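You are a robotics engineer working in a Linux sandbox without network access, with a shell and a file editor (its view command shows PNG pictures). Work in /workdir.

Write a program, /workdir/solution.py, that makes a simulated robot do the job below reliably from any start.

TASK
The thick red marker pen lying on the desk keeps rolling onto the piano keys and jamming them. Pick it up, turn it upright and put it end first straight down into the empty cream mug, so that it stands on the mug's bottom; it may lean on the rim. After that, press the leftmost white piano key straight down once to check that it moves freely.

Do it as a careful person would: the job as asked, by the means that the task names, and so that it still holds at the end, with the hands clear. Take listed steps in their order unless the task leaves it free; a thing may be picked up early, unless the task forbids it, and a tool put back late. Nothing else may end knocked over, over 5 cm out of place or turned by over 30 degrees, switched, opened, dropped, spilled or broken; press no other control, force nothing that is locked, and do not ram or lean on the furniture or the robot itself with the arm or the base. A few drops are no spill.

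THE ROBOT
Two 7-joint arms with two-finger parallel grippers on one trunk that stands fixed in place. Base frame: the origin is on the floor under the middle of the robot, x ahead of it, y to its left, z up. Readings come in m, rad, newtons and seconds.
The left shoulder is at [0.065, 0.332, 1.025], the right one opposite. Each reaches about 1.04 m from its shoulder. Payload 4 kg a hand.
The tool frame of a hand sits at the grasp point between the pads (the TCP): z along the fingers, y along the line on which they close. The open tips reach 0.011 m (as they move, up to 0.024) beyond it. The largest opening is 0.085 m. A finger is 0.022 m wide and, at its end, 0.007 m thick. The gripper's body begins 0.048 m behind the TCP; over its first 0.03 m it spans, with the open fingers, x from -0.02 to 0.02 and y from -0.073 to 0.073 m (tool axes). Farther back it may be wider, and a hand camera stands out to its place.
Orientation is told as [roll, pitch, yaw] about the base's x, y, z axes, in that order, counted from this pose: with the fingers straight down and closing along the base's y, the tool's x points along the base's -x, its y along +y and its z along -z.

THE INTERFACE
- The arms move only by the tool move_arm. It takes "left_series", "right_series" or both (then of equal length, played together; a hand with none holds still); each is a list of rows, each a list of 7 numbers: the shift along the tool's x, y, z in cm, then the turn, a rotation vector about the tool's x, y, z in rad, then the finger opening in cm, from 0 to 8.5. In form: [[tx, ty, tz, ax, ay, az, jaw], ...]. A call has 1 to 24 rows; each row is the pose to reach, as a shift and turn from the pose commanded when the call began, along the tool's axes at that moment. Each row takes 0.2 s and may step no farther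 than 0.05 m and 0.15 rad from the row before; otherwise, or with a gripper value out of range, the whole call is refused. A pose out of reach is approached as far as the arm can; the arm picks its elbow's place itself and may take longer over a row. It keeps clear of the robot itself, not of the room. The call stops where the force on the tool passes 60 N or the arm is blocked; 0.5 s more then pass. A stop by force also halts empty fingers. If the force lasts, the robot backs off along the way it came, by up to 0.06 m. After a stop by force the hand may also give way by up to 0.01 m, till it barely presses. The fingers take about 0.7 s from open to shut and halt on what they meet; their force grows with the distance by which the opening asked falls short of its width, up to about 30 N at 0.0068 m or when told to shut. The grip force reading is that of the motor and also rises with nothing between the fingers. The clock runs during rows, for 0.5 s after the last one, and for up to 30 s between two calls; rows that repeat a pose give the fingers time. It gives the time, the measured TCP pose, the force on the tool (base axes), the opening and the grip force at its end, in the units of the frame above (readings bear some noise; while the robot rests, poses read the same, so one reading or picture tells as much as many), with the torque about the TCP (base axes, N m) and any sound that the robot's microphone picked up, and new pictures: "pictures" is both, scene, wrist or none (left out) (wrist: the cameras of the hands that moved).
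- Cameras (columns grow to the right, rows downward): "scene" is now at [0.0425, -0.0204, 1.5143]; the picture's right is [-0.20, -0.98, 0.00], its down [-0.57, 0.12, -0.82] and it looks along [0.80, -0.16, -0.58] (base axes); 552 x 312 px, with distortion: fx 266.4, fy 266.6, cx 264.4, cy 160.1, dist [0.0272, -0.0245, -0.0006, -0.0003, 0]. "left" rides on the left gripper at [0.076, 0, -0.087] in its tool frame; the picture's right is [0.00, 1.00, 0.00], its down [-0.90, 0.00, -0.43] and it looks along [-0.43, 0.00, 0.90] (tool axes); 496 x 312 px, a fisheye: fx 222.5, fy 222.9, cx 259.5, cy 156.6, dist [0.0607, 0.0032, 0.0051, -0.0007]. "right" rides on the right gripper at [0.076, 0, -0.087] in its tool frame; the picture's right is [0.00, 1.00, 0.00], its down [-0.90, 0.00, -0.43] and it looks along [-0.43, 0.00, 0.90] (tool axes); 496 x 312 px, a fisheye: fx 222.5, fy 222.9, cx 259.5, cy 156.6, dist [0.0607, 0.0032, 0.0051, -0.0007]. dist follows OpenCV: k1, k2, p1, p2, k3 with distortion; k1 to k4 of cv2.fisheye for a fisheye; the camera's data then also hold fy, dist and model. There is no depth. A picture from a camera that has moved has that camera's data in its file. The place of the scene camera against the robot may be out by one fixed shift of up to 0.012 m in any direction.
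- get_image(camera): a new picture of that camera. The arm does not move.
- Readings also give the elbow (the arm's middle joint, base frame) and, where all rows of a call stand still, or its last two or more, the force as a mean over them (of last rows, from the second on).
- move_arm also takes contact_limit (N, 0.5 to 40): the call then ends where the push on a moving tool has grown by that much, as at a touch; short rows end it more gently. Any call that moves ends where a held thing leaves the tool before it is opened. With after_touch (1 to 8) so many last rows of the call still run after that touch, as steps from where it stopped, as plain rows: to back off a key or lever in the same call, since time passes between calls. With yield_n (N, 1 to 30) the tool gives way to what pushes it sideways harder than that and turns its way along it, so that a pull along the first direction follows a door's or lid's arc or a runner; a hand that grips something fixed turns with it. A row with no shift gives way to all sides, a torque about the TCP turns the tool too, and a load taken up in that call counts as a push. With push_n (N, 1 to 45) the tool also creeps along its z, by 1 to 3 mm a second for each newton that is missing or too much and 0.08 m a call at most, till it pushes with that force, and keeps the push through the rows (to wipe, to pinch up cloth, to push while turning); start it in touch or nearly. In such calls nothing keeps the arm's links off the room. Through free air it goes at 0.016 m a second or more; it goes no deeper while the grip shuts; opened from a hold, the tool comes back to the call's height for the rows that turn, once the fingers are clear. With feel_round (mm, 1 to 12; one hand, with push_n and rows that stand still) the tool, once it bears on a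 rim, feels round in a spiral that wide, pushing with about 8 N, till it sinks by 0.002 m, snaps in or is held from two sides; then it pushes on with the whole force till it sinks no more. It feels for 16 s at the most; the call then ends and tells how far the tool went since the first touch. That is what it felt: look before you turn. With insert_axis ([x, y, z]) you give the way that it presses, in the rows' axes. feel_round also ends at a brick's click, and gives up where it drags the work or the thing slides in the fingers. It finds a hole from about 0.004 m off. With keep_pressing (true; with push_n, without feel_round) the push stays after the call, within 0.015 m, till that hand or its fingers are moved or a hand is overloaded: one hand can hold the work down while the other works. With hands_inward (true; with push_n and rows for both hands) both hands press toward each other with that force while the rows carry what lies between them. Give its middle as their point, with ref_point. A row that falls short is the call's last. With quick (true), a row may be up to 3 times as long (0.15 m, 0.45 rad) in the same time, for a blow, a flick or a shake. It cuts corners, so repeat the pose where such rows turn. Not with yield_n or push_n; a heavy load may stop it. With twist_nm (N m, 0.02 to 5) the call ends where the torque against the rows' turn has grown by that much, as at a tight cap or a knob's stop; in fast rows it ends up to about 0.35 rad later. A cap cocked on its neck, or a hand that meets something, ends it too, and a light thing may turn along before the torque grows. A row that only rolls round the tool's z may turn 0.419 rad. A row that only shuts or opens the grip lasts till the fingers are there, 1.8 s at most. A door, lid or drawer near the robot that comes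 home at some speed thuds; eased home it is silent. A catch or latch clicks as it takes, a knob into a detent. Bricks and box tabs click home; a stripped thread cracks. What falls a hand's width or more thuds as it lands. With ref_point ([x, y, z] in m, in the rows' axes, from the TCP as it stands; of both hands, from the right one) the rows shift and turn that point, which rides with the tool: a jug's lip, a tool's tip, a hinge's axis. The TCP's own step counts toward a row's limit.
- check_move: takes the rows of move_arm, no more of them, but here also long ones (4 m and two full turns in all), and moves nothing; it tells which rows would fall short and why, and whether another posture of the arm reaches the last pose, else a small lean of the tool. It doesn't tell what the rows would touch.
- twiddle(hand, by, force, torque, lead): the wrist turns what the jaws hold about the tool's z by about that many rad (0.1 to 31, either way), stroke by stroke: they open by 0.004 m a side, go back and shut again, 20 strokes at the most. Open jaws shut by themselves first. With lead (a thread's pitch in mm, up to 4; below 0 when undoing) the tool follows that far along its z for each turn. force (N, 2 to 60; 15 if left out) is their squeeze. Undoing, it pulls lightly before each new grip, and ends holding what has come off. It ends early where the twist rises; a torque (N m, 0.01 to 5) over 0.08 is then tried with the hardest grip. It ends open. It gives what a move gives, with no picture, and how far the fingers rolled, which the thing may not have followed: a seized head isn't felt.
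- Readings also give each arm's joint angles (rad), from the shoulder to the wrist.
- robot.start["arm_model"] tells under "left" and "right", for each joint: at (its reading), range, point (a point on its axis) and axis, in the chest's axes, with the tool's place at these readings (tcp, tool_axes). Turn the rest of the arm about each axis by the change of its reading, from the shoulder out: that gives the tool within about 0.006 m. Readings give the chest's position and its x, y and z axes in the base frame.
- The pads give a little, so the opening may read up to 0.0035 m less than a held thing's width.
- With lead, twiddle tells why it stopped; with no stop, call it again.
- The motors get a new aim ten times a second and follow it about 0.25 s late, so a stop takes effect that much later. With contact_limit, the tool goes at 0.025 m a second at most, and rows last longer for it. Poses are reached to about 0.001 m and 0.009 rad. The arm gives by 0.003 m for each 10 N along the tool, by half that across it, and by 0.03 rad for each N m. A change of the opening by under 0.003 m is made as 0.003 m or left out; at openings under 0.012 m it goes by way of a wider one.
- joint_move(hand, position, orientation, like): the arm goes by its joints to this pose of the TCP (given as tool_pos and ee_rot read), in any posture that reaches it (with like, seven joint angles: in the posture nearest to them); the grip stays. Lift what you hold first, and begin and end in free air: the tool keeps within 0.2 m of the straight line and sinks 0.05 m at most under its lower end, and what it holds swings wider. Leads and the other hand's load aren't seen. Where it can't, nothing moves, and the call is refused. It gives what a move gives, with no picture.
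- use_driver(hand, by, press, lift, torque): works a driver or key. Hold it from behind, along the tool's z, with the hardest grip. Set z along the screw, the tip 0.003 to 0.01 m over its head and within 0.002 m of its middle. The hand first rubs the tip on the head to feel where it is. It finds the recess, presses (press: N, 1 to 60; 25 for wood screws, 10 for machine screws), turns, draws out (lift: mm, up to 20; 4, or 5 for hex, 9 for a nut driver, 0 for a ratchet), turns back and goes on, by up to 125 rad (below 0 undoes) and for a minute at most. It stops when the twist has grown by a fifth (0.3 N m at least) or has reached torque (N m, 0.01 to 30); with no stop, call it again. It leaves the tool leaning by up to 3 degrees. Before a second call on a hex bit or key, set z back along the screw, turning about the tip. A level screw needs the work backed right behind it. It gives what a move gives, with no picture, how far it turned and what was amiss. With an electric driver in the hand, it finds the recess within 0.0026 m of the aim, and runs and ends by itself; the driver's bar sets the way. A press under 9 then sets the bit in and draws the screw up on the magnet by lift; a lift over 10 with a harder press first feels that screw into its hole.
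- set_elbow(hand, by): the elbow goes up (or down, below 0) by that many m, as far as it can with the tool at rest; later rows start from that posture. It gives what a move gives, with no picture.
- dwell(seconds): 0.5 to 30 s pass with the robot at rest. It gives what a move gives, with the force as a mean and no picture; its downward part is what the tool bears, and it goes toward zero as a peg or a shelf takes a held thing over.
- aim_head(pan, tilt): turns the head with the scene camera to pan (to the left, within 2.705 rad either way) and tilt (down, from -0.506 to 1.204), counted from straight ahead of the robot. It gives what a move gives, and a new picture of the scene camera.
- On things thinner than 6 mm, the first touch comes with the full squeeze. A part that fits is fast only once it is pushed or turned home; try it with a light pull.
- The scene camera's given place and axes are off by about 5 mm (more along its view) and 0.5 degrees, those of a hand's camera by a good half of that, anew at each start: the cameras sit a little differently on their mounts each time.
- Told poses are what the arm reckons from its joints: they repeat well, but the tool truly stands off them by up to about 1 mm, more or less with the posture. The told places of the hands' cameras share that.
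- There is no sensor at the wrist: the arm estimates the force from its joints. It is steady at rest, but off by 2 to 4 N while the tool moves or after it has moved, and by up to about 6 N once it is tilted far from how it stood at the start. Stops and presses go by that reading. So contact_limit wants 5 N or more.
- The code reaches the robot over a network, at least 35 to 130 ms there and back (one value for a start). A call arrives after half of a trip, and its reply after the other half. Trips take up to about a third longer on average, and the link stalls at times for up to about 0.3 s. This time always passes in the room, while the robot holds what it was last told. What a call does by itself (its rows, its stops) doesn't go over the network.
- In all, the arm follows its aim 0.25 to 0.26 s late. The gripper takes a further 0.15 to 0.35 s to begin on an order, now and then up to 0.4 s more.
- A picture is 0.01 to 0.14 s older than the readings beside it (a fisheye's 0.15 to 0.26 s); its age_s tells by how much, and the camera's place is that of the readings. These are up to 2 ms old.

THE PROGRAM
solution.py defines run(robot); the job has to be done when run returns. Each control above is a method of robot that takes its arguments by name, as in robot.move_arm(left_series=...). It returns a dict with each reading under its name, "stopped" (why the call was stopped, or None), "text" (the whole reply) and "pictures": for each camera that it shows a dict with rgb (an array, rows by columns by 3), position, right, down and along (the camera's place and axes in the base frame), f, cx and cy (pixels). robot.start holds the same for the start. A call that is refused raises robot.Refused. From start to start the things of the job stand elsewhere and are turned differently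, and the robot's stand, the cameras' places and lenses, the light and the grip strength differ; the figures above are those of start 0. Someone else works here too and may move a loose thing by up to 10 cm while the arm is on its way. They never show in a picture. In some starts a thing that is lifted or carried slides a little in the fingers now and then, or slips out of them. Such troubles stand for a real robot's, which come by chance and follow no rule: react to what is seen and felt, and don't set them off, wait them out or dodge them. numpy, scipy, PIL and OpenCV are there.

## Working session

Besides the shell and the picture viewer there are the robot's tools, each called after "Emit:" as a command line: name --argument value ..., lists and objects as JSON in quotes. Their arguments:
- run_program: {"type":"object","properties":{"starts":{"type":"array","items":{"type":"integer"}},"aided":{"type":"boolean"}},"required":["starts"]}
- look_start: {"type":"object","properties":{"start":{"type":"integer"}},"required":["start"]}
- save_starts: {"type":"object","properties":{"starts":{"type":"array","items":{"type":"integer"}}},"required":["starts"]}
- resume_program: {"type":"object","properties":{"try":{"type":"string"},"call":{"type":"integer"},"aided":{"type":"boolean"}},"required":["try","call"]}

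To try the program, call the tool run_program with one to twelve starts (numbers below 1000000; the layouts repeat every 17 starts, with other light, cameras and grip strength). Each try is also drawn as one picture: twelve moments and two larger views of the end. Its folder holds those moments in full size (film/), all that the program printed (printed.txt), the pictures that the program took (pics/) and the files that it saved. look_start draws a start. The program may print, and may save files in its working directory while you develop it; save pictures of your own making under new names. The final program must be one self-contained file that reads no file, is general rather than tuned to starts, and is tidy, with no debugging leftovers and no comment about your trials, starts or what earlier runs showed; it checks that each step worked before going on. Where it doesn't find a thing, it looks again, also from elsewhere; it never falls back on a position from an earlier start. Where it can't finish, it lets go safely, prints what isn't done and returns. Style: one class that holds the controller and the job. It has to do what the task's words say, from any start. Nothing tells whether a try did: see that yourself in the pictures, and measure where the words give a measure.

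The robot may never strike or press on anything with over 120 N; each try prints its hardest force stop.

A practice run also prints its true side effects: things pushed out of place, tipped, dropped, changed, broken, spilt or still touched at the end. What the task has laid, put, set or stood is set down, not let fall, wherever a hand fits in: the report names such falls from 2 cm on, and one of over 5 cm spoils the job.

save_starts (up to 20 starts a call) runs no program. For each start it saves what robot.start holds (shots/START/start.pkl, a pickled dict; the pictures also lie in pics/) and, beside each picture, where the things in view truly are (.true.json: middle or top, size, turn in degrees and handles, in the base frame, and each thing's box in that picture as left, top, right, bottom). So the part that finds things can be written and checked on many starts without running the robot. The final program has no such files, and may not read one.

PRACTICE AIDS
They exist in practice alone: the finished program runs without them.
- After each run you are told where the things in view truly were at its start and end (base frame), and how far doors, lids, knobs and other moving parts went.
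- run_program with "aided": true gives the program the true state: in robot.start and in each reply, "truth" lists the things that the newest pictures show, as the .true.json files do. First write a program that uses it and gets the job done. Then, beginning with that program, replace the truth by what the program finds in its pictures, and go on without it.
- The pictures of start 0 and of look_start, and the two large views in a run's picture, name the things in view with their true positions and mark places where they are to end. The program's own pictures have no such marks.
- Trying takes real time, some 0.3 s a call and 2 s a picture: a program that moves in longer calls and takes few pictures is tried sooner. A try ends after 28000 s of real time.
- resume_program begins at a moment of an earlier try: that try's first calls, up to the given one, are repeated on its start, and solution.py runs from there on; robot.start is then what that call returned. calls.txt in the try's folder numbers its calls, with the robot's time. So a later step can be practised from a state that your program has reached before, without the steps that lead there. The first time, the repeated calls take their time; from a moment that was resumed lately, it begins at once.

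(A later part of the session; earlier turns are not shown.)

Emit:
run_program --starts '[1003,1004,1005,1006,1007,1008,1009,1010,1011]'

```text
start 1003: the program ran to its end; ended at 185 s after 79 calls; force stops 0; side effects: none; picture: runs/014_start1003/film.png
truly, at the start (base frame, m): marker pen middle [0.692, 0.214, 0.939], turned -22.0 degrees; mug middle [0.909, 0.154, 0.977], turned -93.0 degrees; bottom c piano key middle [0.574, -0.082, 0.869], turned to -0.0 degrees (shut 0.0, open 4.0); bottom d piano key middle [0.574, -0.107, 0.869], turned to -0.0 degrees (shut 0.0, open 4.0); bottom e piano key middle [0.574, -0.133, 0.869], turned to -0.0 degrees (shut 0.0, open 4.0); bottom f piano key middle [0.573, -0.152, 0.869], turned to -0.0 degrees (shut 0.0, open 4.0); bottom g piano key middle [0.572, -0.177, 0.869], turned to -0.0 degrees (shut 0.0, open 4.0); modulation wheel middle [0.598, -0.039, 0.874], turned to 0.0 degrees (shut 0.0, open 40.0); bottom c sharp piano key middle [0.61, -0.093, 0.878], turned to -0.0 degrees (shut 0.0, open 4.0); bottom d sharp piano key middle [0.61, -0.121, 0.878], turned to -0.0 degrees (shut 0.0, open 4.0); bottom a piano key middle [0.572, -0.202, 0.869], turned to -0.0 degrees (shut 0.0, open 4.0); pitch wheel middle [0.598, -0.004, 0.874], turned to 0.0 degrees (shut 0.0, open 40.0); bottom f sharp piano key middle [0.61, -0.163, 0.878], turned to -0.0 degrees (shut 0.0, open 4.0); bottom b piano key middle [0.573, -0.227, 0.869], turned to -0.0 degrees (shut 0.0, open 4.0); bottom g sharp piano key middle [0.61, -0.189, 0.878], turned to -0.0 degrees (shut 0.0, open 4.0)
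truly, at the end (base frame, m): marker pen middle [0.911, 0.177, 1.004], turned 4.0 degrees; mug middle [0.909, 0.154, 0.977], turned -93.0 degrees; bottom c piano key middle [0.574, -0.082, 0.869], turned to -0.0 degrees (shut 0.0, open 4.0); low d piano key middle [0.574, -0.271, 0.869], turned to -0.0 degrees (shut 0.0, open 4.0); low c piano key middle [0.574, -0.246, 0.869], turned to -0.0 degrees (shut 0.0, open 4.0); low e piano key middle [0.574, -0.297, 0.869], turned to -0.0 degrees (shut 0.0, open 4.0); bottom b piano key middle [0.573, -0.227, 0.869], turned to -0.0 degrees (shut 0.0, open 4.0); low f piano key middle [0.573, -0.316, 0.869], turned to -0.0 degrees (shut 0.0, open 4.0); low c sharp piano key middle [0.61, -0.258, 0.878], turned to -0.0 degrees (shut 0.0, open 4.0); low d sharp piano key middle [0.61, -0.285, 0.878], turned to -0.0 degrees (shut 0.0, open 4.0); bottom a piano key middle [0.572, -0.202, 0.869], turned to -0.0 degrees (shut 0.0, open 4.0); low g piano key middle [0.572, -0.341, 0.869], turned to -0.0 degrees (shut 0.0, open 4.0); bottom a sharp piano key middle [0.61, -0.216, 0.878], turned to -0.0 degrees (shut 0.0, open 4.0); low f sharp piano key middle [0.61, -0.327, 0.878], turned to -0.0 degrees (shut 0.0, open 4.0); bottom g piano key middle [0.572, -0.177, 0.869], turned to -0.0 degrees (shut 0.0, open 4.0); low a piano key middle [0.572, -0.366, 0.869], turned to -0.0 degrees (shut 0.0, open 4.0)
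truly, parts that move: bottom c piano key turns from 0 (shut) to 4 (open) degrees: -0 at the start, -0 to 3.7 on the way, -0 at the end; bottom d piano key turns from 0 (shut) to 4 (open) degrees: -0 at the start, -0 to -0 on the way, -0 at the end; bottom e piano key turns from 0 (shut) to 4 (open) degrees: -0 at the start, -0 to -0 on the way, -0 at the end; bottom f piano key turns from 0 (shut) to 4 (open) degrees: -0 at the start, -0 to -0 on the way, -0 at the end; bottom g piano key turns from 0 (shut) to 4 (open) degrees: -0 at the start, -0 to -0 on the way, -0 at the end; modulation wheel turns from 0 (shut) to 40 (open) degrees: 0 at the start, 0 to 0 on the way, 0 at the end; bottom c sharp piano key turns from 0 (shut) to 4 (open) degrees: -0 at the start, -0 to -0 on the way, -0 at the end; bottom d sharp piano key turns from 0 (shut) to 4 (open) degrees: -0 at the start, -0 to -0 on the way, -0 at the end
Starting on the pen again: the pen does not lie where it was seen.
Done: the pen is in the mug and the key moves.

start 1004: the program ran to its end; ended at 141 s after 64 calls; force stops 0; side effects: none; picture: runs/014_start1004/film.png
truly, at the start (base frame, m): marker pen middle [0.648, 0.085, 0.939], turned 142.0 degrees; mug middle [0.858, 0.137, 0.977], turned 8.0 degrees; bottom c piano key middle [0.474, -0.082, 0.869], turned to -0.0 degrees (shut 0.0, open 4.0); bottom e piano key middle [0.474, -0.133, 0.869], turned to -0.0 degrees (shut 0.0, open 4.0); bottom f piano key middle [0.473, -0.152, 0.869], turned to -0.0 degrees (shut 0.0, open 4.0); bottom d piano key middle [0.474, -0.107, 0.869], turned to -0.0 degrees (shut 0.0, open 4.0); bottom g piano key middle [0.472, -0.177, 0.869], turned to -0.0 degrees (shut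 0.0, open 4.0); bottom d sharp piano key middle [0.51, -0.121, 0.878], turned to -0.0 degrees (shut 0.0, open 4.0); bottom c sharp piano key middle [0.51, -0.093, 0.878], turned to -0.0 degrees (shut 0.0, open 4.0); bottom f sharp piano key middle [0.51, -0.163, 0.878], turned to -0.0 degrees (shut 0.0, open 4.0); bottom a piano key middle [0.472, -0.202, 0.869], turned to -0.0 degrees (shut 0.0, open 4.0); bottom g sharp piano key middle [0.51, -0.189, 0.878], turned to -0.0 degrees (shut 0.0, open 4.0); bottom b piano key middle [0.473, -0.227, 0.869], turned to -0.0 degrees (shut 0.0, open 4.0); modulation wheel middle [0.498, -0.039, 0.874], turned to 0.0 degrees (shut 0.0, open 40.0); bottom a sharp piano key middle [0.51, -0.216, 0.878], turned to -0.0 degrees (shut 0.0, open 4.0); low c piano key middle [0.474, -0.246, 0.869], turned to -0.0 degrees (shut 0.0, open 4.0)
truly, at the end (base frame, m): marker pen middle [0.836, 0.137, 1.004], turned -17.0 degrees; mug middle [0.858, 0.137, 0.977], turned 8.0 degrees; bottom c piano key middle [0.474, -0.082, 0.869], turned to -0.0 degrees (shut 0.0, open 4.0); low c sharp piano key middle [0.51, -0.258, 0.878], turned to -0.0 degrees (shut 0.0, open 4.0); low d sharp piano key middle [0.51, -0.285, 0.878], turned to -0.0 degrees (shut 0.0, open 4.0); bottom a sharp piano key middle [0.51, -0.216, 0.878], turned to -0.0 degrees (shut 0.0, open 4.0); low f sharp piano key middle [0.51, -0.327, 0.878], turned to -0.0 degrees (shut 0.0, open 4.0); low d piano key middle [0.474, -0.271, 0.869], turned to -0.0 degrees (shut 0.0, open 4.0); low c piano key middle [0.474, -0.246, 0.869], turned to -0.0 degrees (shut 0.0, open 4.0); low e piano key middle [0.474, -0.297, 0.869], turned to -0.0 degrees (shut 0.0, open 4.0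); bottom b piano key middle [0.473, -0.227, 0.869], turned to -0.0 degrees (shut 0.0, open 4.0); bottom g sharp piano key middle [0.51, -0.189, 0.878], turned to -0.0 degrees (shut 0.0, open 4.0); low f piano key middle [0.473, -0.316, 0.869], turned to -0.0 degrees (shut 0.0, open 4.0); low g sharp piano key middle [0.51, -0.353, 0.878], turned to -0.0 degrees (shut 0.0, open 4.0); bottom a piano key middle [0.472, -0.202, 0.869], turned to -0.0 degrees (shut 0.0, open 4.0); low g piano key middle [0.472, -0.341, 0.869], turned to -0.0 degrees (shut 0.0, open 4.0)
truly, parts that move: bottom c piano key turns from 0 (shut) to 4 (open) degrees: -0 at the start, -0 to 3.7 on the way, -0 at the end; bottom e piano key turns from 0 (shut) to 4 (open) degrees: -0 at the start, -0 to -0 on the way, -0 at the end; bottom f piano key turns from 0 (shut) to 4 (open) degrees: -0 at the start, -0 to -0 on the way, -0 at the end; bottom d piano key turns from 0 (shut) to 4 (open) degrees: -0 at the start, -0 to -0 on the way, -0 at the end; bottom g piano key turns from 0 (shut) to 4 (open) degrees: -0 at the start, -0 to -0 on the way, -0 at the end; bottom d sharp piano key turns from 0 (shut) to 4 (open) degrees: -0 at the start, -0 to -0 on the way, -0 at the end; bottom c sharp piano key turns from 0 (shut) to 4 (open) degrees: -0 at the start, -0 to -0 on the way, -0 at the end; bottom f sharp piano key turns from 0 (shut) to 4 (open) degrees: -0 at the start, -0 to -0 on the way, -0 at the end
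Done: the pen is in the mug and the key moves.

start 1005: the program ran to its end; ended at 182 s after 77 calls; force stops 0; side effects: none; picture: runs/014_start1005/film.png
truly, at the start (base frame, m): marker pen middle [0.62, 0.213, 0.939], turned -92.0 degrees; mug middle [0.98, 0.173, 0.977], turned -123.0 degrees; bottom c piano key middle [0.574, -0.032, 0.869], turned to -0.0 degrees (shut 0.0, open 4.0); bottom e piano key middle [0.574, -0.083, 0.869], turned to -0.0 degrees (shut 0.0, open 4.0); bottom d piano key middle [0.574, -0.057, 0.869], turned to -0.0 degrees (shut 0.0, open 4.0); bottom f piano key middle [0.573, -0.102, 0.869], turned to -0.0 degrees (shut 0.0, open 4.0); bottom g piano key middle [0.572, -0.127, 0.869], turned to -0.0 degrees (shut 0.0, open 4.0); bottom a piano key middle [0.572, -0.152, 0.869], turned to -0.0 degrees (shut 0.0, open 4.0); bottom d sharp piano key middle [0.61, -0.071, 0.878], turned to -0.0 degrees (shut 0.0, open 4.0); bottom b piano key middle [0.573, -0.177, 0.869], turned to -0.0 degrees (shut 0.0, open 4.0); bottom c sharp piano key middle [0.61, -0.043, 0.878], turned to -0.0 degrees (shut 0.0, open 4.0); bottom f sharp piano key middle [0.61, -0.113, 0.878], turned to -0.0 degrees (shut 0.0, open 4.0); bottom g sharp piano key middle [0.61, -0.139, 0.878], turned to -0.0 degrees (shut 0.0, open 4.0); modulation wheel middle [0.598, 0.011, 0.874], turned to 0.0 degrees (shut 0.0, open 40.0); low c piano key middle [0.574, -0.196, 0.869], turned to -0.0 degrees (shut 0.0, open 4.0); bottom a sharp piano key middle [0.61, -0.166, 0.878], turned to -0.0 degrees (shut 0.0, open 4.0)
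truly, at the end (base frame, m): marker pen middle [0.991, 0.186, 1.004], turned -147.0 degrees; mug middle [0.98, 0.173, 0.977], turned -123.0 degrees; bottom c piano key middle [0.574, -0.032, 0.869], turned to -0.0 degrees (shut 0.0, open 4.0); low f piano key middle [0.573, -0.266, 0.869], turned to -0.0 degrees (shut 0.0, open 4.0); low g piano key middle [0.572, -0.291, 0.869], turned to -0.0 degrees (shut 0.0, open 4.0); low e piano key middle [0.574, -0.247, 0.869], turned to -0.0 degrees (shut 0.0, open 4.0); low a piano key middle [0.572, -0.316, 0.869], turned to -0.0 degrees (shut 0.0, open 4.0); low d piano key middle [0.574, -0.221, 0.869], turned to -0.0 degrees (shut 0.0, open 4.0); low f sharp piano key middle [0.61, -0.277, 0.878], turned to -0.0 degrees (shut 0.0, open 4.0); low g sharp piano key middle [0.61, -0.303, 0.878], turned to -0.0 degrees (shut 0.0, open 4.0); low d sharp piano key middle [0.61, -0.235, 0.878], turned to -0.0 degrees (shut 0.0, open 4.0); low b piano key middle [0.573, -0.341, 0.869], turned to -0.0 degrees (shut 0.0, open 4.0); low c piano key middle [0.574, -0.196, 0.869], turned to -0.0 degrees (shut 0.0, open 4.0); low a sharp piano key middle [0.61, -0.33, 0.878], turned to -0.0 degrees (shut 0.0, open 4.0); low c sharp piano key middle [0.61, -0.208, 0.878], turned to -0.0 degrees (shut 0.0, open 4.0); middle c piano key middle [0.574, -0.36, 0.869], turned to -0.0 degrees (shut 0.0, open 4.0)
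truly, parts that move: bottom c piano key turns from 0 (shut) to 4 (open) degrees: -0 at the start, -0 to 3.6 on the way, -0 at the end; bottom e piano key turns from 0 (shut) to 4 (open) degrees: -0 at the start, -0 to -0 on the way, -0 at the end; bottom d piano key turns from 0 (shut) to 4 (open) degrees: -0 at the start, -0 to -0 on the way, -0 at the end; bottom f piano key turns from 0 (shut) to 4 (open) degrees: -0 at the start, -0 to -0 on the way, -0 at the end; bottom g piano key turns from 0 (shut) to 4 (open) degrees: -0 at the start, -0 to -0 on the way, -0 at the end; bottom a piano key turns from 0 (shut) to 4 (open) degrees: -0 at the start, -0 to -0 on the way, -0 at the end; bottom d sharp piano key turns from 0 (shut) to 4 (open) degrees: -0 at the start, -0 to -0 on the way, -0 at the end; bottom b piano key turns from 0 (shut) to 4 (open) degrees: -0 at the start, -0 to -0 on the way, -0 at the end
Starting on the pen again: the pen does not lie where it was seen.
Done: the pen is in the mug and the key moves.

start 1006: the program ran to its end; ended at 183 s after 76 calls; force stops 0; side effects: none; picture: runs/014_start1006/film.png
truly, at the start (base frame, m): marker pen middle [0.652, 0.088, 0.939], turned -40.0 degrees; mug middle [0.876, 0.111, 0.977], turned 179.0 degrees; bottom c piano key middle [0.524, -0.132, 0.869], turned to -0.0 degrees (shut 0.0, open 4.0); bottom d piano key middle [0.524, -0.157, 0.869], turned to -0.0 degrees (shut 0.0, open 4.0); bottom e piano key middle [0.524, -0.183, 0.869], turned to -0.0 degrees (shut 0.0, open 4.0); bottom f piano key middle [0.523, -0.202, 0.869], turned to -0.0 degrees (shut 0.0, open 4.0); bottom g piano key middle [0.522, -0.227, 0.869], turned to -0.0 degrees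 (shut 0.0, open 4.0); bottom c sharp piano key middle [0.56, -0.143, 0.878], turned to -0.0 degrees (shut 0.0, open 4.0); bottom d sharp piano key middle [0.56, -0.171, 0.878], turned to -0.0 degrees (shut 0.0, open 4.0); modulation wheel middle [0.548, -0.089, 0.874], turned to 0.0 degrees (shut 0.0, open 40.0); bottom a piano key middle [0.522, -0.252, 0.869], turned to -0.0 degrees (shut 0.0, open 4.0); bottom f sharp piano key middle [0.56, -0.213, 0.878], turned to -0.0 degrees (shut 0.0, open 4.0); pitch wheel middle [0.548, -0.054, 0.874], turned to 0.0 degrees (shut 0.0, open 40.0); bottom g sharp piano key middle [0.56, -0.239, 0.878], turned to -0.0 degrees (shut 0.0, open 4.0); bottom b piano key middle [0.523, -0.277, 0.869], turned to -0.0 degrees (shut 0.0, open 4.0); bottom a sharp piano key middle [0.56, -0.266, 0.878], turned to -0.0 degrees (shut 0.0, open 4.0)
truly, at the end (base frame, m): marker pen middle [0.905, 0.117, 1.004], turned -20.0 degrees; mug middle [0.876, 0.111, 0.977], turned 179.0 degrees; bottom c piano key middle [0.524, -0.132, 0.869], turned to -0.0 degrees (shut 0.0, open 4.0); bottom a sharp piano key middle [0.56, -0.266, 0.878], turned to -0.0 degrees (shut 0.0, open 4.0); bottom b piano key middle [0.523, -0.277, 0.869], turned to -0.0 degrees (shut 0.0, open 4.0); bottom g sharp piano key middle [0.56, -0.239, 0.878], turned to -0.0 degrees (shut 0.0, open 4.0); bottom a piano key middle [0.522, -0.252, 0.869], turned to -0.0 degrees (shut 0.0, open 4.0); low c sharp piano key middle [0.56, -0.308, 0.878], turned to -0.0 degrees (shut 0.0, open 4.0); low c piano key middle [0.524, -0.296, 0.869], turned to -0.0 degrees (shut 0.0, open 4.0); bottom g piano key middle [0.522, -0.227, 0.869], turned to -0.0 degrees (shut 0.0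, open 4.0); bottom f sharp piano key middle [0.56, -0.213, 0.878], turned to -0.0 degrees (shut 0.0, open 4.0); low d piano key middle [0.524, -0.321, 0.869], turned to -0.0 degrees (shut 0.0, open 4.0); low d sharp piano key middle [0.56, -0.335, 0.878], turned to -0.0 degrees (shut 0.0, open 4.0); bottom f piano key middle [0.523, -0.202, 0.869], turned to -0.0 degrees (shut 0.0, open 4.0); low e piano key middle [0.524, -0.347, 0.869], turned to -0.0 degrees (shut 0.0, open 4.0); bottom e piano key middle [0.524, -0.183, 0.869], turned to -0.0 degrees (shut 0.0, open 4.0)
truly, parts that move: bottom c piano key turns from 0 (shut) to 4 (open) degrees: -0 at the start, -0 to 3.7 on the way, -0 at the end; bottom d piano key turns from 0 (shut) to 4 (open) degrees: -0 at the start, -0 to -0 on the way, -0 at the end; bottom e piano key turns from 0 (shut) to 4 (open) degrees: -0 at the start, -0 to -0 on the way, -0 at the end; bottom f piano key turns from 0 (shut) to 4 (open) degrees: -0 at the start, -0 to -0 on the way, -0 at the end; bottom g piano key turns from 0 (shut) to 4 (open) degrees: -0 at the start, -0 to -0 on the way, -0 at the end; bottom c sharp piano key turns from 0 (shut) to 4 (open) degrees: -0 at the start, -0 to -0 on the way, -0 at the end; bottom d sharp piano key turns from 0 (shut) to 4 (open) degrees: -0 at the start, -0 to -0 on the way, -0 at the end; modulation wheel turns from 0 (shut) to 40 (open) degrees: 0 at the start, 0 to 0 on the way, -0 at the end
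Starting on the pen again: the pen does not lie where it was seen.
Done: the pen is in the mug and the key moves.

start 1007: the program ran to its end; ended at 126 s after 60 calls; force stops 0; side effects: none; picture: runs/014_start1007/film.png
truly, at the start (base frame, m): marker pen middle [0.716, 0.104, 0.939], turned -72.0 degrees; mug middle [0.824, 0.164, 0.977], turned 85.0 degrees; bottom c piano key middle [0.524, -0.082, 0.869], turned to -0.0 degrees (shut 0.0, open 4.0); bottom d piano key middle [0.524, -0.107, 0.869], turned to -0.0 degrees (shut 0.0, open 4.0); bottom e piano key middle [0.524, -0.133, 0.869], turned to -0.0 degrees (shut 0.0, open 4.0); bottom f piano key middle [0.523, -0.152, 0.869], turned to -0.0 degrees (shut 0.0, open 4.0); bottom g piano key middle [0.522, -0.177, 0.869], turned to -0.0 degrees (shut 0.0, open 4.0); bottom a piano key middle [0.522, -0.202, 0.869], turned to -0.0 degrees (shut 0.0, open 4.0); bottom d sharp piano key middle [0.56, -0.121, 0.878], turned to -0.0 degrees (shut 0.0, open 4.0); bottom c sharp piano key middle [0.56, -0.093, 0.878], turned to -0.0 degrees (shut 0.0, open 4.0); bottom f sharp piano key middle [0.56, -0.163, 0.878], turned to -0.0 degrees (shut 0.0, open 4.0); bottom b piano key middle [0.523, -0.227, 0.869], turned to -0.0 degrees (shut 0.0, open 4.0); bottom g sharp piano key middle [0.56, -0.189, 0.878], turned to -0.0 degrees (shut 0.0, open 4.0); modulation wheel middle [0.548, -0.039, 0.874], turned to 0.0 degrees (shut 0.0, open 40.0); low c piano key middle [0.524, -0.246, 0.869], turned to -0.0 degrees (shut 0.0, open 4.0); bottom a sharp piano key middle [0.56, -0.216, 0.878], turned to -0.0 degrees (shut 0.0, open 4.0)
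truly, at the end (base frame, m): marker pen middle [0.822, 0.151, 1.004], turned -11.0 degrees; mug middle [0.824, 0.164, 0.977], turned 85.0 degrees; bottom c piano key middle [0.524, -0.082, 0.869], turned to -0.0 degrees (shut 0.0, open 4.0); low c sharp piano key middle [0.56, -0.258, 0.878], turned to -0.0 degrees (shut 0.0, open 4.0); low d sharp piano key middle [0.56, -0.285, 0.878], turned to -0.0 degrees (shut 0.0, open 4.0); low d piano key middle [0.524, -0.271, 0.869], turned to -0.0 degrees (shut 0.0, open 4.0); low c piano key middle [0.524, -0.246, 0.869], turned to -0.0 degrees (shut 0.0, open 4.0); low e piano key middle [0.524, -0.297, 0.869], turned to -0.0 degrees (shut 0.0, open 4.0); bottom b piano key middle [0.523, -0.227, 0.869], turned to -0.0 degrees (shut 0.0, open 4.0); low f piano key middle [0.523, -0.316, 0.869], turned to -0.0 degrees (shut 0.0, open 4.0); bottom a sharp piano key middle [0.56, -0.216, 0.878], turned to -0.0 degrees (shut 0.0, open 4.0); low f sharp piano key middle [0.56, -0.327, 0.878], turned to -0.0 degrees (shut 0.0, open 4.0); bottom a piano key middle [0.522, -0.202, 0.869], turned to -0.0 degrees (shut 0.0, open 4.0); low g piano key middle [0.522, -0.341, 0.869], turned to -0.0 degrees (shut 0.0, open 4.0); bottom g sharp piano key middle [0.56, -0.189, 0.878], turned to -0.0 degrees (shut 0.0, open 4.0); low g sharp piano key middle [0.56, -0.353, 0.878], turned to -0.0 degrees (shut 0.0, open 4.0)
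truly, parts that move: bottom c piano key turns from 0 (shut) to 4 (open) degrees: -0 at the start, -0 to 3.7 on the way, -0 at the end; bottom d piano key turns from 0 (shut) to 4 (open) degrees: -0 at the start, -0 to -0 on the way, -0 at the end; bottom e piano key turns from 0 (shut) to 4 (open) degrees: -0 at the start, -0 to -0 on the way, -0 at the end; bottom f piano key turns from 0 (shut) to 4 (open) degrees: -0 at the start, -0 to -0 on the way, -0 at the end; bottom g piano key turns from 0 (shut) to 4 (open) degrees: -0 at the start, -0 to -0 on the way, -0 at the end; bottom a piano key turns from 0 (shut) to 4 (open) degrees: -0 at the start, -0 to -0 on the way, -0 at the end; bottom d sharp piano key turns from 0 (shut) to 4 (open) degrees: -0 at the start, -0 to -0 on the way, -0 at the end; bottom c sharp piano key turns from 0 (shut) to 4 (open) degrees: -0 at the start, -0 to -0 on the way, -0 at the end
Done: the pen is in the mug and the key moves.

start 1008: the program ran to its end; ended at 165 s after 77 calls; force stops 0; side effects: none; picture: runs/014_start1008/film.png
truly, at the start (base frame, m): marker pen middle [0.642, 0.168, 0.939], turned -109.0 degrees; mug middle [0.792, 0.18, 0.977], turned -25.0 degrees; bottom c piano key middle [0.474, -0.082, 0.869], turned to -0.0 degrees (shut 0.0, open 4.0); bottom d piano key middle [0.474, -0.107, 0.869], turned to -0.0 degrees (shut 0.0, open 4.0); bottom c sharp piano key middle [0.51, -0.093, 0.878], turned to -0.0 degrees (shut 0.0, open 4.0); modulation wheel middle [0.498, -0.039, 0.874], turned to 0.0 degrees (shut 0.0, open 40.0); bottom e piano key middle [0.474, -0.133, 0.869], turned to -0.0 degrees (shut 0.0, open 4.0); bottom d sharp piano key middle [0.51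, -0.121, 0.878], turned to -0.0 degrees (shut 0.0, open 4.0); bottom f piano key middle [0.473, -0.152, 0.869], turned to -0.0 degrees (shut 0.0, open 4.0); pitch wheel middle [0.498, -0.004, 0.874], turned to 0.0 degrees (shut 0.0, open 40.0); bottom g piano key middle [0.472, -0.177, 0.869], turned to -0.0 degrees (shut 0.0, open 4.0); bottom f sharp piano key middle [0.51, -0.163, 0.878], turned to -0.0 degrees (shut 0.0, open 4.0); bottom g sharp piano key middle [0.51, -0.189, 0.878], turned to -0.0 degrees (shut 0.0, open 4.0); bottom a piano key middle [0.472, -0.202, 0.869], turned to -0.0 degrees (shut 0.0, open 4.0); bottom a sharp piano key middle [0.51, -0.216, 0.878], turned to -0.0 degrees (shut 0.0, open 4.0); bottom b piano key middle [0.473, -0.227, 0.869], turned to -0.0 degrees (shut 0.0, open 4.0)
truly, at the end (base frame, m): marker pen middle [0.779, 0.195, 1.004], turned -131.0 degrees; mug middle [0.792, 0.18, 0.977], turned -25.0 degrees; bottom c piano key middle [0.474, -0.082, 0.869], turned to -0.0 degrees (shut 0.0, open 4.0); low c sharp piano key middle [0.51, -0.258, 0.878], turned to -0.0 degrees (shut 0.0, open 4.0); low d sharp piano key middle [0.51, -0.285, 0.878], turned to -0.0 degrees (shut 0.0, open 4.0); bottom a sharp piano key middle [0.51, -0.216, 0.878], turned to -0.0 degrees (shut 0.0, open 4.0); low f sharp piano key middle [0.51, -0.327, 0.878], turned to -0.0 degrees (shut 0.0, open 4.0); low d piano key middle [0.474, -0.271, 0.869], turned to -0.0 degrees (shut 0.0, open 4.0); low c piano key middle [0.474, -0.246, 0.869], turned to -0.0 degrees (shut 0.0, open 4.0); low e piano key middle [0.474, -0.297, 0.869], turned to -0.0 degrees (shut 0.0, open 4.0); bottom b piano key middle [0.473, -0.227, 0.869], turned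 to -0.0 degrees (shut 0.0, open 4.0); bottom g sharp piano key middle [0.51, -0.189, 0.878], turned to -0.0 degrees (shut 0.0, open 4.0); low f piano key middle [0.473, -0.316, 0.869], turned to -0.0 degrees (shut 0.0, open 4.0); low g sharp piano key middle [0.51, -0.353, 0.878], turned to -0.0 degrees (shut 0.0, open 4.0); bottom a piano key middle [0.472, -0.202, 0.869], turned to -0.0 degrees (shut 0.0, open 4.0); low g piano key middle [0.472, -0.341, 0.869], turned to -0.0 degrees (shut 0.0, open 4.0)
truly, parts that move: bottom c piano key turns from 0 (shut) to 4 (open) degrees: -0 at the start, -0 to 3.7 on the way, -0 at the end; bottom d piano key turns from 0 (shut) to 4 (open) degrees: -0 at the start, -0 to -0 on the way, -0 at the end; bottom c sharp piano key turns from 0 (shut) to 4 (open) degrees: -0 at the start, -0 to -0 on the way, -0 at the end; modulation wheel turns from 0 (shut) to 40 (open) degrees: 0 at the start, 0 to 0 on the way, 0 at the end; bottom e piano key turns from 0 (shut) to 4 (open) degrees: -0 at the start, -0 to -0 on the way, -0 at the end; bottom d sharp piano key turns from 0 (shut) to 4 (open) degrees: -0 at the start, -0 to -0 on the way, -0 at the end; bottom f piano key turns from 0 (shut) to 4 (open) degrees: -0 at the start, -0 to -0 on the way, -0 at the end; pitch wheel turns from 0 (shut) to 40 (open) degrees: 0 at the start, 0 to 0 on the way, 0 at the end
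Starting on the pen again: the pen does not lie where it was seen.
Done: the pen is in the mug and the key moves.

start 1009: the program ran to its end; ended at 130 s after 64 calls; force stops 0; side effects: none; picture: runs/014_start1009/film.png
truly, at the start (base frame, m): marker pen middle [0.603, 0.102, 0.939], turned 62.0 degrees; mug middle [0.838, 0.101, 0.977], turned 25.0 degrees; bottom c piano key middle [0.524, -0.132, 0.869], turned to -0.0 degrees (shut 0.0, open 4.0); bottom d piano key middle [0.524, -0.157, 0.869], turned to -0.0 degrees (shut 0.0, open 4.0); bottom e piano key middle [0.524, -0.183, 0.869], turned to -0.0 degrees (shut 0.0, open 4.0); bottom f piano key middle [0.523, -0.202, 0.869], turned to -0.0 degrees (shut 0.0, open 4.0); bottom g piano key middle [0.522, -0.227, 0.869], turned to -0.0 degrees (shut 0.0, open 4.0); bottom a piano key middle [0.522, -0.252, 0.869], turned to -0.0 degrees (shut 0.0, open 4.0); bottom d sharp piano key middle [0.56, -0.171, 0.878], turned to -0.0 degrees (shut 0.0, open 4.0); bottom c sharp piano key middle [0.56, -0.143, 0.878], turned to -0.0 degrees (shut 0.0, open 4.0); bottom f sharp piano key middle [0.56, -0.213, 0.878], turned to -0.0 degrees (shut 0.0, open 4.0); bottom b piano key middle [0.523, -0.277, 0.869], turned to -0.0 degrees (shut 0.0, open 4.0); modulation wheel middle [0.548, -0.089, 0.874], turned to 0.0 degrees (shut 0.0, open 40.0); bottom g sharp piano key middle [0.56, -0.239, 0.878], turned to -0.0 degrees (shut 0.0, open 4.0); low c piano key middle [0.524, -0.296, 0.869], turned to -0.0 degrees (shut 0.0, open 4.0); bottom a sharp piano key middle [0.56, -0.266, 0.878], turned to -0.0 degrees (shut 0.0, open 4.0)
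truly, at the end (base frame, m): marker pen middle [0.821, 0.1, 1.004], turned -23.0 degrees; mug middle [0.838, 0.101, 0.977], turned 25.0 degrees; bottom c piano key middle [0.524, -0.132, 0.869], turned to -0.0 degrees (shut 0.0, open 4.0); bottom a sharp piano key middle [0.56, -0.266, 0.878], turned to -0.0 degrees (shut 0.0, open 4.0); bottom b piano key middle [0.523, -0.277, 0.869], turned to -0.0 degrees (shut 0.0, open 4.0); bottom g sharp piano key middle [0.56, -0.239, 0.878], turned to -0.0 degrees (shut 0.0, open 4.0); bottom a piano key middle [0.522, -0.252, 0.869], turned to -0.0 degrees (shut 0.0, open 4.0); low c sharp piano key middle [0.56, -0.308, 0.878], turned to -0.0 degrees (shut 0.0, open 4.0); low c piano key middle [0.524, -0.296, 0.869], turned to -0.0 degrees (shut 0.0, open 4.0); bottom g piano key middle [0.522, -0.227, 0.869], turned to -0.0 degrees (shut 0.0, open 4.0); bottom f sharp piano key middle [0.56, -0.213, 0.878], turned to -0.0 degrees (shut 0.0, open 4.0); low d piano key middle [0.524, -0.321, 0.869], turned to -0.0 degrees (shut 0.0, open 4.0); low d sharp piano key middle [0.56, -0.335, 0.878], turned to -0.0 degrees (shut 0.0, open 4.0); bottom f piano key middle [0.523, -0.202, 0.869], turned to -0.0 degrees (shut 0.0, open 4.0); low e piano key middle [0.524, -0.347, 0.869], turned to -0.0 degrees (shut 0.0, open 4.0); bottom e piano key middle [0.524, -0.183, 0.869], turned to -0.0 degrees (shut 0.0, open 4.0)
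truly, parts that move: bottom c piano key turns from 0 (shut) to 4 (open) degrees: -0 at the start, -0 to 3.7 on the way, -0 at the end; bottom d piano key turns from 0 (shut) to 4 (open) degrees: -0 at the start, -0 to 0.1 on the way, -0 at the end; bottom e piano key turns from 0 (shut) to 4 (open) degrees: -0 at the start, -0 to -0 on the way, -0 at the end; bottom f piano key turns from 0 (shut) to 4 (open) degrees: -0 at the start, -0 to -0 on the way, -0 at the end; bottom g piano key turns from 0 (shut) to 4 (open) degrees: -0 at the start, -0 to -0 on the way, -0 at the end; bottom a piano key turns from 0 (shut) to 4 (open) degrees: -0 at the start, -0 to -0 on the way, -0 at the end; bottom d sharp piano key turns from 0 (shut) to 4 (open) degrees: -0 at the start, -0 to -0 on the way, -0 at the end; bottom c sharp piano key turns from 0 (shut) to 4 (open) degrees: -0 at the start, -0 to -0 on the way, -0 at the end
Done: the pen is in the mug and the key moves.

start 1010: the program ran to its end; ended at 152 s after 71 calls; force stops 0; side effects: none; picture: runs/014_start1010/film.png
truly, at the start (base frame, m): marker pen middle [0.583, 0.23, 0.939], turned 13.0 degrees; mug middle [0.87, 0.198, 0.977], turned 12.0 degrees; bottom c piano key middle [0.474, -0.032, 0.869], turned to -0.0 degrees (shut 0.0, open 4.0); bottom d piano key middle [0.474, -0.057, 0.869], turned to -0.0 degrees (shut 0.0, open 4.0); bottom e piano key middle [0.474, -0.083, 0.869], turned to -0.0 degrees (shut 0.0, open 4.0); bottom f piano key middle [0.473, -0.102, 0.869], turned to -0.0 degrees (shut 0.0, open 4.0); bottom d sharp piano key middle [0.51, -0.071, 0.878], turned to -0.0 degrees (shut 0.0, open 4.0); bottom c sharp piano key middle [0.51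, -0.043, 0.878], turned to -0.0 degrees (shut 0.0, open 4.0); bottom g piano key middle [0.472, -0.127, 0.869], turned to -0.0 degrees (shut 0.0, open 4.0); bottom f sharp piano key middle [0.51, -0.113, 0.878], turned to -0.0 degrees (shut 0.0, open 4.0); modulation wheel middle [0.498, 0.011, 0.874], turned to 0.0 degrees (shut 0.0, open 40.0); bottom a piano key middle [0.472, -0.152, 0.869], turned to -0.0 degrees (shut 0.0, open 4.0); bottom g sharp piano key middle [0.51, -0.139, 0.878], turned to -0.0 degrees (shut 0.0, open 4.0); pitch wheel middle [0.498, 0.046, 0.874], turned to 0.0 degrees (shut 0.0, open 40.0); bottom b piano key middle [0.473, -0.177, 0.869], turned to -0.0 degrees (shut 0.0, open 4.0); bottom a sharp piano key middle [0.51, -0.166, 0.878], turned to -0.0 degrees (shut 0.0, open 4.0)
truly, at the end (base frame, m): marker pen middle [0.857, 0.193, 1.004], turned -15.0 degrees; mug middle [0.87, 0.198, 0.977], turned 12.0 degrees; bottom c piano key middle [0.474, -0.032, 0.869], turned to -0.0 degrees (shut 0.0, open 4.0); low f sharp piano key middle [0.51, -0.277, 0.878], turned to -0.0 degrees (shut 0.0, open 4.0); low g sharp piano key middle [0.51, -0.303, 0.878], turned to -0.0 degrees (shut 0.0, open 4.0); low d sharp piano key middle [0.51, -0.235, 0.878], turned to -0.0 degrees (shut 0.0, open 4.0); low a sharp piano key middle [0.51, -0.33, 0.878], turned to -0.0 degrees (shut 0.0, open 4.0); low c sharp piano key middle [0.51, -0.208, 0.878], turned to -0.0 degrees (shut 0.0, open 4.0); low f piano key middle [0.473, -0.266, 0.869], turned to -0.0 degrees (shut 0.0, open 4.0); low g piano key middle [0.472, -0.291, 0.869], turned to -0.0 degrees (shut 0.0, open 4.0); low e piano key middle [0.474, -0.247, 0.869], turned to -0.0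 degrees (shut 0.0, open 4.0); low a piano key middle [0.472, -0.316, 0.869], turned to -0.0 degrees (shut 0.0, open 4.0); low d piano key middle [0.474, -0.221, 0.869], turned to -0.0 degrees (shut 0.0, open 4.0); low b piano key middle [0.473, -0.341, 0.869], turned to -0.0 degrees (shut 0.0, open 4.0); low c piano key middle [0.474, -0.196, 0.869], turned to -0.0 degrees (shut 0.0, open 4.0); middle c sharp piano key middle [0.51, -0.372, 0.878], turned to -0.0 degrees (shut 0.0, open 4.0)
truly, parts that move: bottom c piano key turns from 0 (shut) to 4 (open) degrees: -0 at the start, -0 to 3.7 on the way, -0 at the end; bottom d piano key turns from 0 (shut) to 4 (open) degrees: -0 at the start, -0 to -0 on the way, -0 at the end; bottom e piano key turns from 0 (shut) to 4 (open) degrees: -0 at the start, -0 to -0 on the way, -0 at the end; bottom f piano key turns from 0 (shut) to 4 (open) degrees: -0 at the start, -0 to -0 on the way, -0 at the end; bottom d sharp piano key turns from 0 (shut) to 4 (open) degrees: -0 at the start, -0 to -0 on the way, -0 at the end; bottom c sharp piano key turns from 0 (shut) to 4 (open) degrees: -0 at the start, -0 to -0 on the way, -0 at the end; bottom g piano key turns from 0 (shut) to 4 (open) degrees: -0 at the start, -0 to -0 on the way, -0 at the end; bottom f sharp piano key turns from 0 (shut) to 4 (open) degrees: -0 at the start, -0 to -0 on the way, -0 at the end
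Looking for the key again: the keys are not seen from close by.
Done: the pen is in the mug and the key moves.

start 1011: the program ran to its end; ended at 171 s after 73 calls; force stops 0; side effects: none; picture: runs/014_start1011/film.png
truly, at the start (base frame, m): marker pen middle [0.591, 0.152, 0.939], turned 131.0 degrees; mug middle [0.847, 0.064, 0.977], turned 1.0 degrees; bottom c piano key middle [0.524, -0.082, 0.869], turned to -0.0 degrees (shut 0.0, open 4.0); bottom f piano key middle [0.523, -0.152, 0.869], turned to -0.0 degrees (shut 0.0, open 4.0); bottom g piano key middle [0.522, -0.177, 0.869], turned to -0.0 degrees (shut 0.0, open 4.0); bottom e piano key middle [0.524, -0.133, 0.869], turned to -0.0 degrees (shut 0.0, open 4.0); bottom a piano key middle [0.522, -0.202, 0.869], turned to -0.0 degrees (shut 0.0, open 4.0); bottom d piano key middle [0.524, -0.107, 0.869], turned to -0.0 degrees (shut 0.0, open 4.0); bottom b piano key middle [0.523, -0.227, 0.869], turned to -0.0 degrees (shut 0.0, open 4.0); low c piano key middle [0.524, -0.246, 0.869], turned to -0.0 degrees (shut 0.0, open 4.0); bottom f sharp piano key middle [0.56, -0.163, 0.878], turned to -0.0 degrees (shut 0.0, open 4.0); bottom g sharp piano key middle [0.56, -0.189, 0.878], turned to -0.0 degrees (shut 0.0, open 4.0); bottom d sharp piano key middle [0.56, -0.121, 0.878], turned to -0.0 degrees (shut 0.0, open 4.0); bottom a sharp piano key middle [0.56, -0.216, 0.878], turned to -0.0 degrees (shut 0.0, open 4.0); bottom c sharp piano key middle [0.56, -0.093, 0.878], turned to -0.0 degrees (shut 0.0, open 4.0); low d piano key middle [0.524, -0.271, 0.869], turned to -0.0 degrees (shut 0.0, open 4.0)
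truly, at the end (base frame, m): marker pen middle [0.837, 0.066, 1.004], turned -17.0 degrees; mug middle [0.847, 0.064, 0.977], turned 1.0 degrees; bottom c piano key middle [0.524, -0.082, 0.869], turned to -0.0 degrees (shut 0.0, open 4.0); low c sharp piano key middle [0.56, -0.258, 0.878], turned to -0.0 degrees (shut 0.0, open 4.0); low d sharp piano key middle [0.56, -0.285, 0.878], turned to -0.0 degrees (shut 0.0, open 4.0); low d piano key middle [0.524, -0.271, 0.869], turned to -0.0 degrees (shut 0.0, open 4.0); low c piano key middle [0.524, -0.246, 0.869], turned to -0.0 degrees (shut 0.0, open 4.0); low e piano key middle [0.524, -0.297, 0.869], turned to -0.0 degrees (shut 0.0, open 4.0); bottom b piano key middle [0.523, -0.227, 0.869], turned to -0.0 degrees (shut 0.0, open 4.0); bottom a sharp piano key middle [0.56, -0.216, 0.878], turned to -0.0 degrees (shut 0.0, open 4.0); low f piano key middle [0.523, -0.316, 0.869], turned to -0.0 degrees (shut 0.0, open 4.0); low f sharp piano key middle [0.56, -0.327, 0.878], turned to -0.0 degrees (shut 0.0, open 4.0); bottom a piano key middle [0.522, -0.202, 0.869], turned to -0.0 degrees (shut 0.0, open 4.0); low g piano key middle [0.522, -0.341, 0.869], turned to -0.0 degrees (shut 0.0, open 4.0); bottom g sharp piano key middle [0.56, -0.189, 0.878], turned to -0.0 degrees (shut 0.0, open 4.0); low g sharp piano key middle [0.56, -0.353, 0.878], turned to -0.0 degrees (shut 0.0, open 4.0)
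truly, parts that move: bottom c piano key turns from 0 (shut) to 4 (open) degrees: -0 at the start, -0 to 3.7 on the way, -0 at the end; bottom f piano key turns from 0 (shut) to 4 (open) degrees: -0 at the start, -0 to -0 on the way, -0 at the end; bottom g piano key turns from 0 (shut) to 4 (open) degrees: -0 at the start, -0 to -0 on the way, -0 at the end; bottom e piano key turns from 0 (shut) to 4 (open) degrees: -0 at the start, -0 to -0 on the way, -0 at the end; bottom a piano key turns from 0 (shut) to 4 (open) degrees: -0 at the start, -0 to -0 on the way, -0 at the end; bottom d piano key turns from 0 (shut) to 4 (open) degrees: -0 at the start, -0 to -0 on the way, -0 at the end; bottom b piano key turns from 0 (shut) to 4 (open) degrees: -0 at the start, -0 to -0 on the way, -0 at the end; low c piano key turns from 0 (shut) to 4 (open) degrees: -0 at the start, -0 to -0 on the way, -0 at the end
Starting on the pen again: the pen does not lie where it was seen.
Done: the pen is in the mug and the key moves.
```

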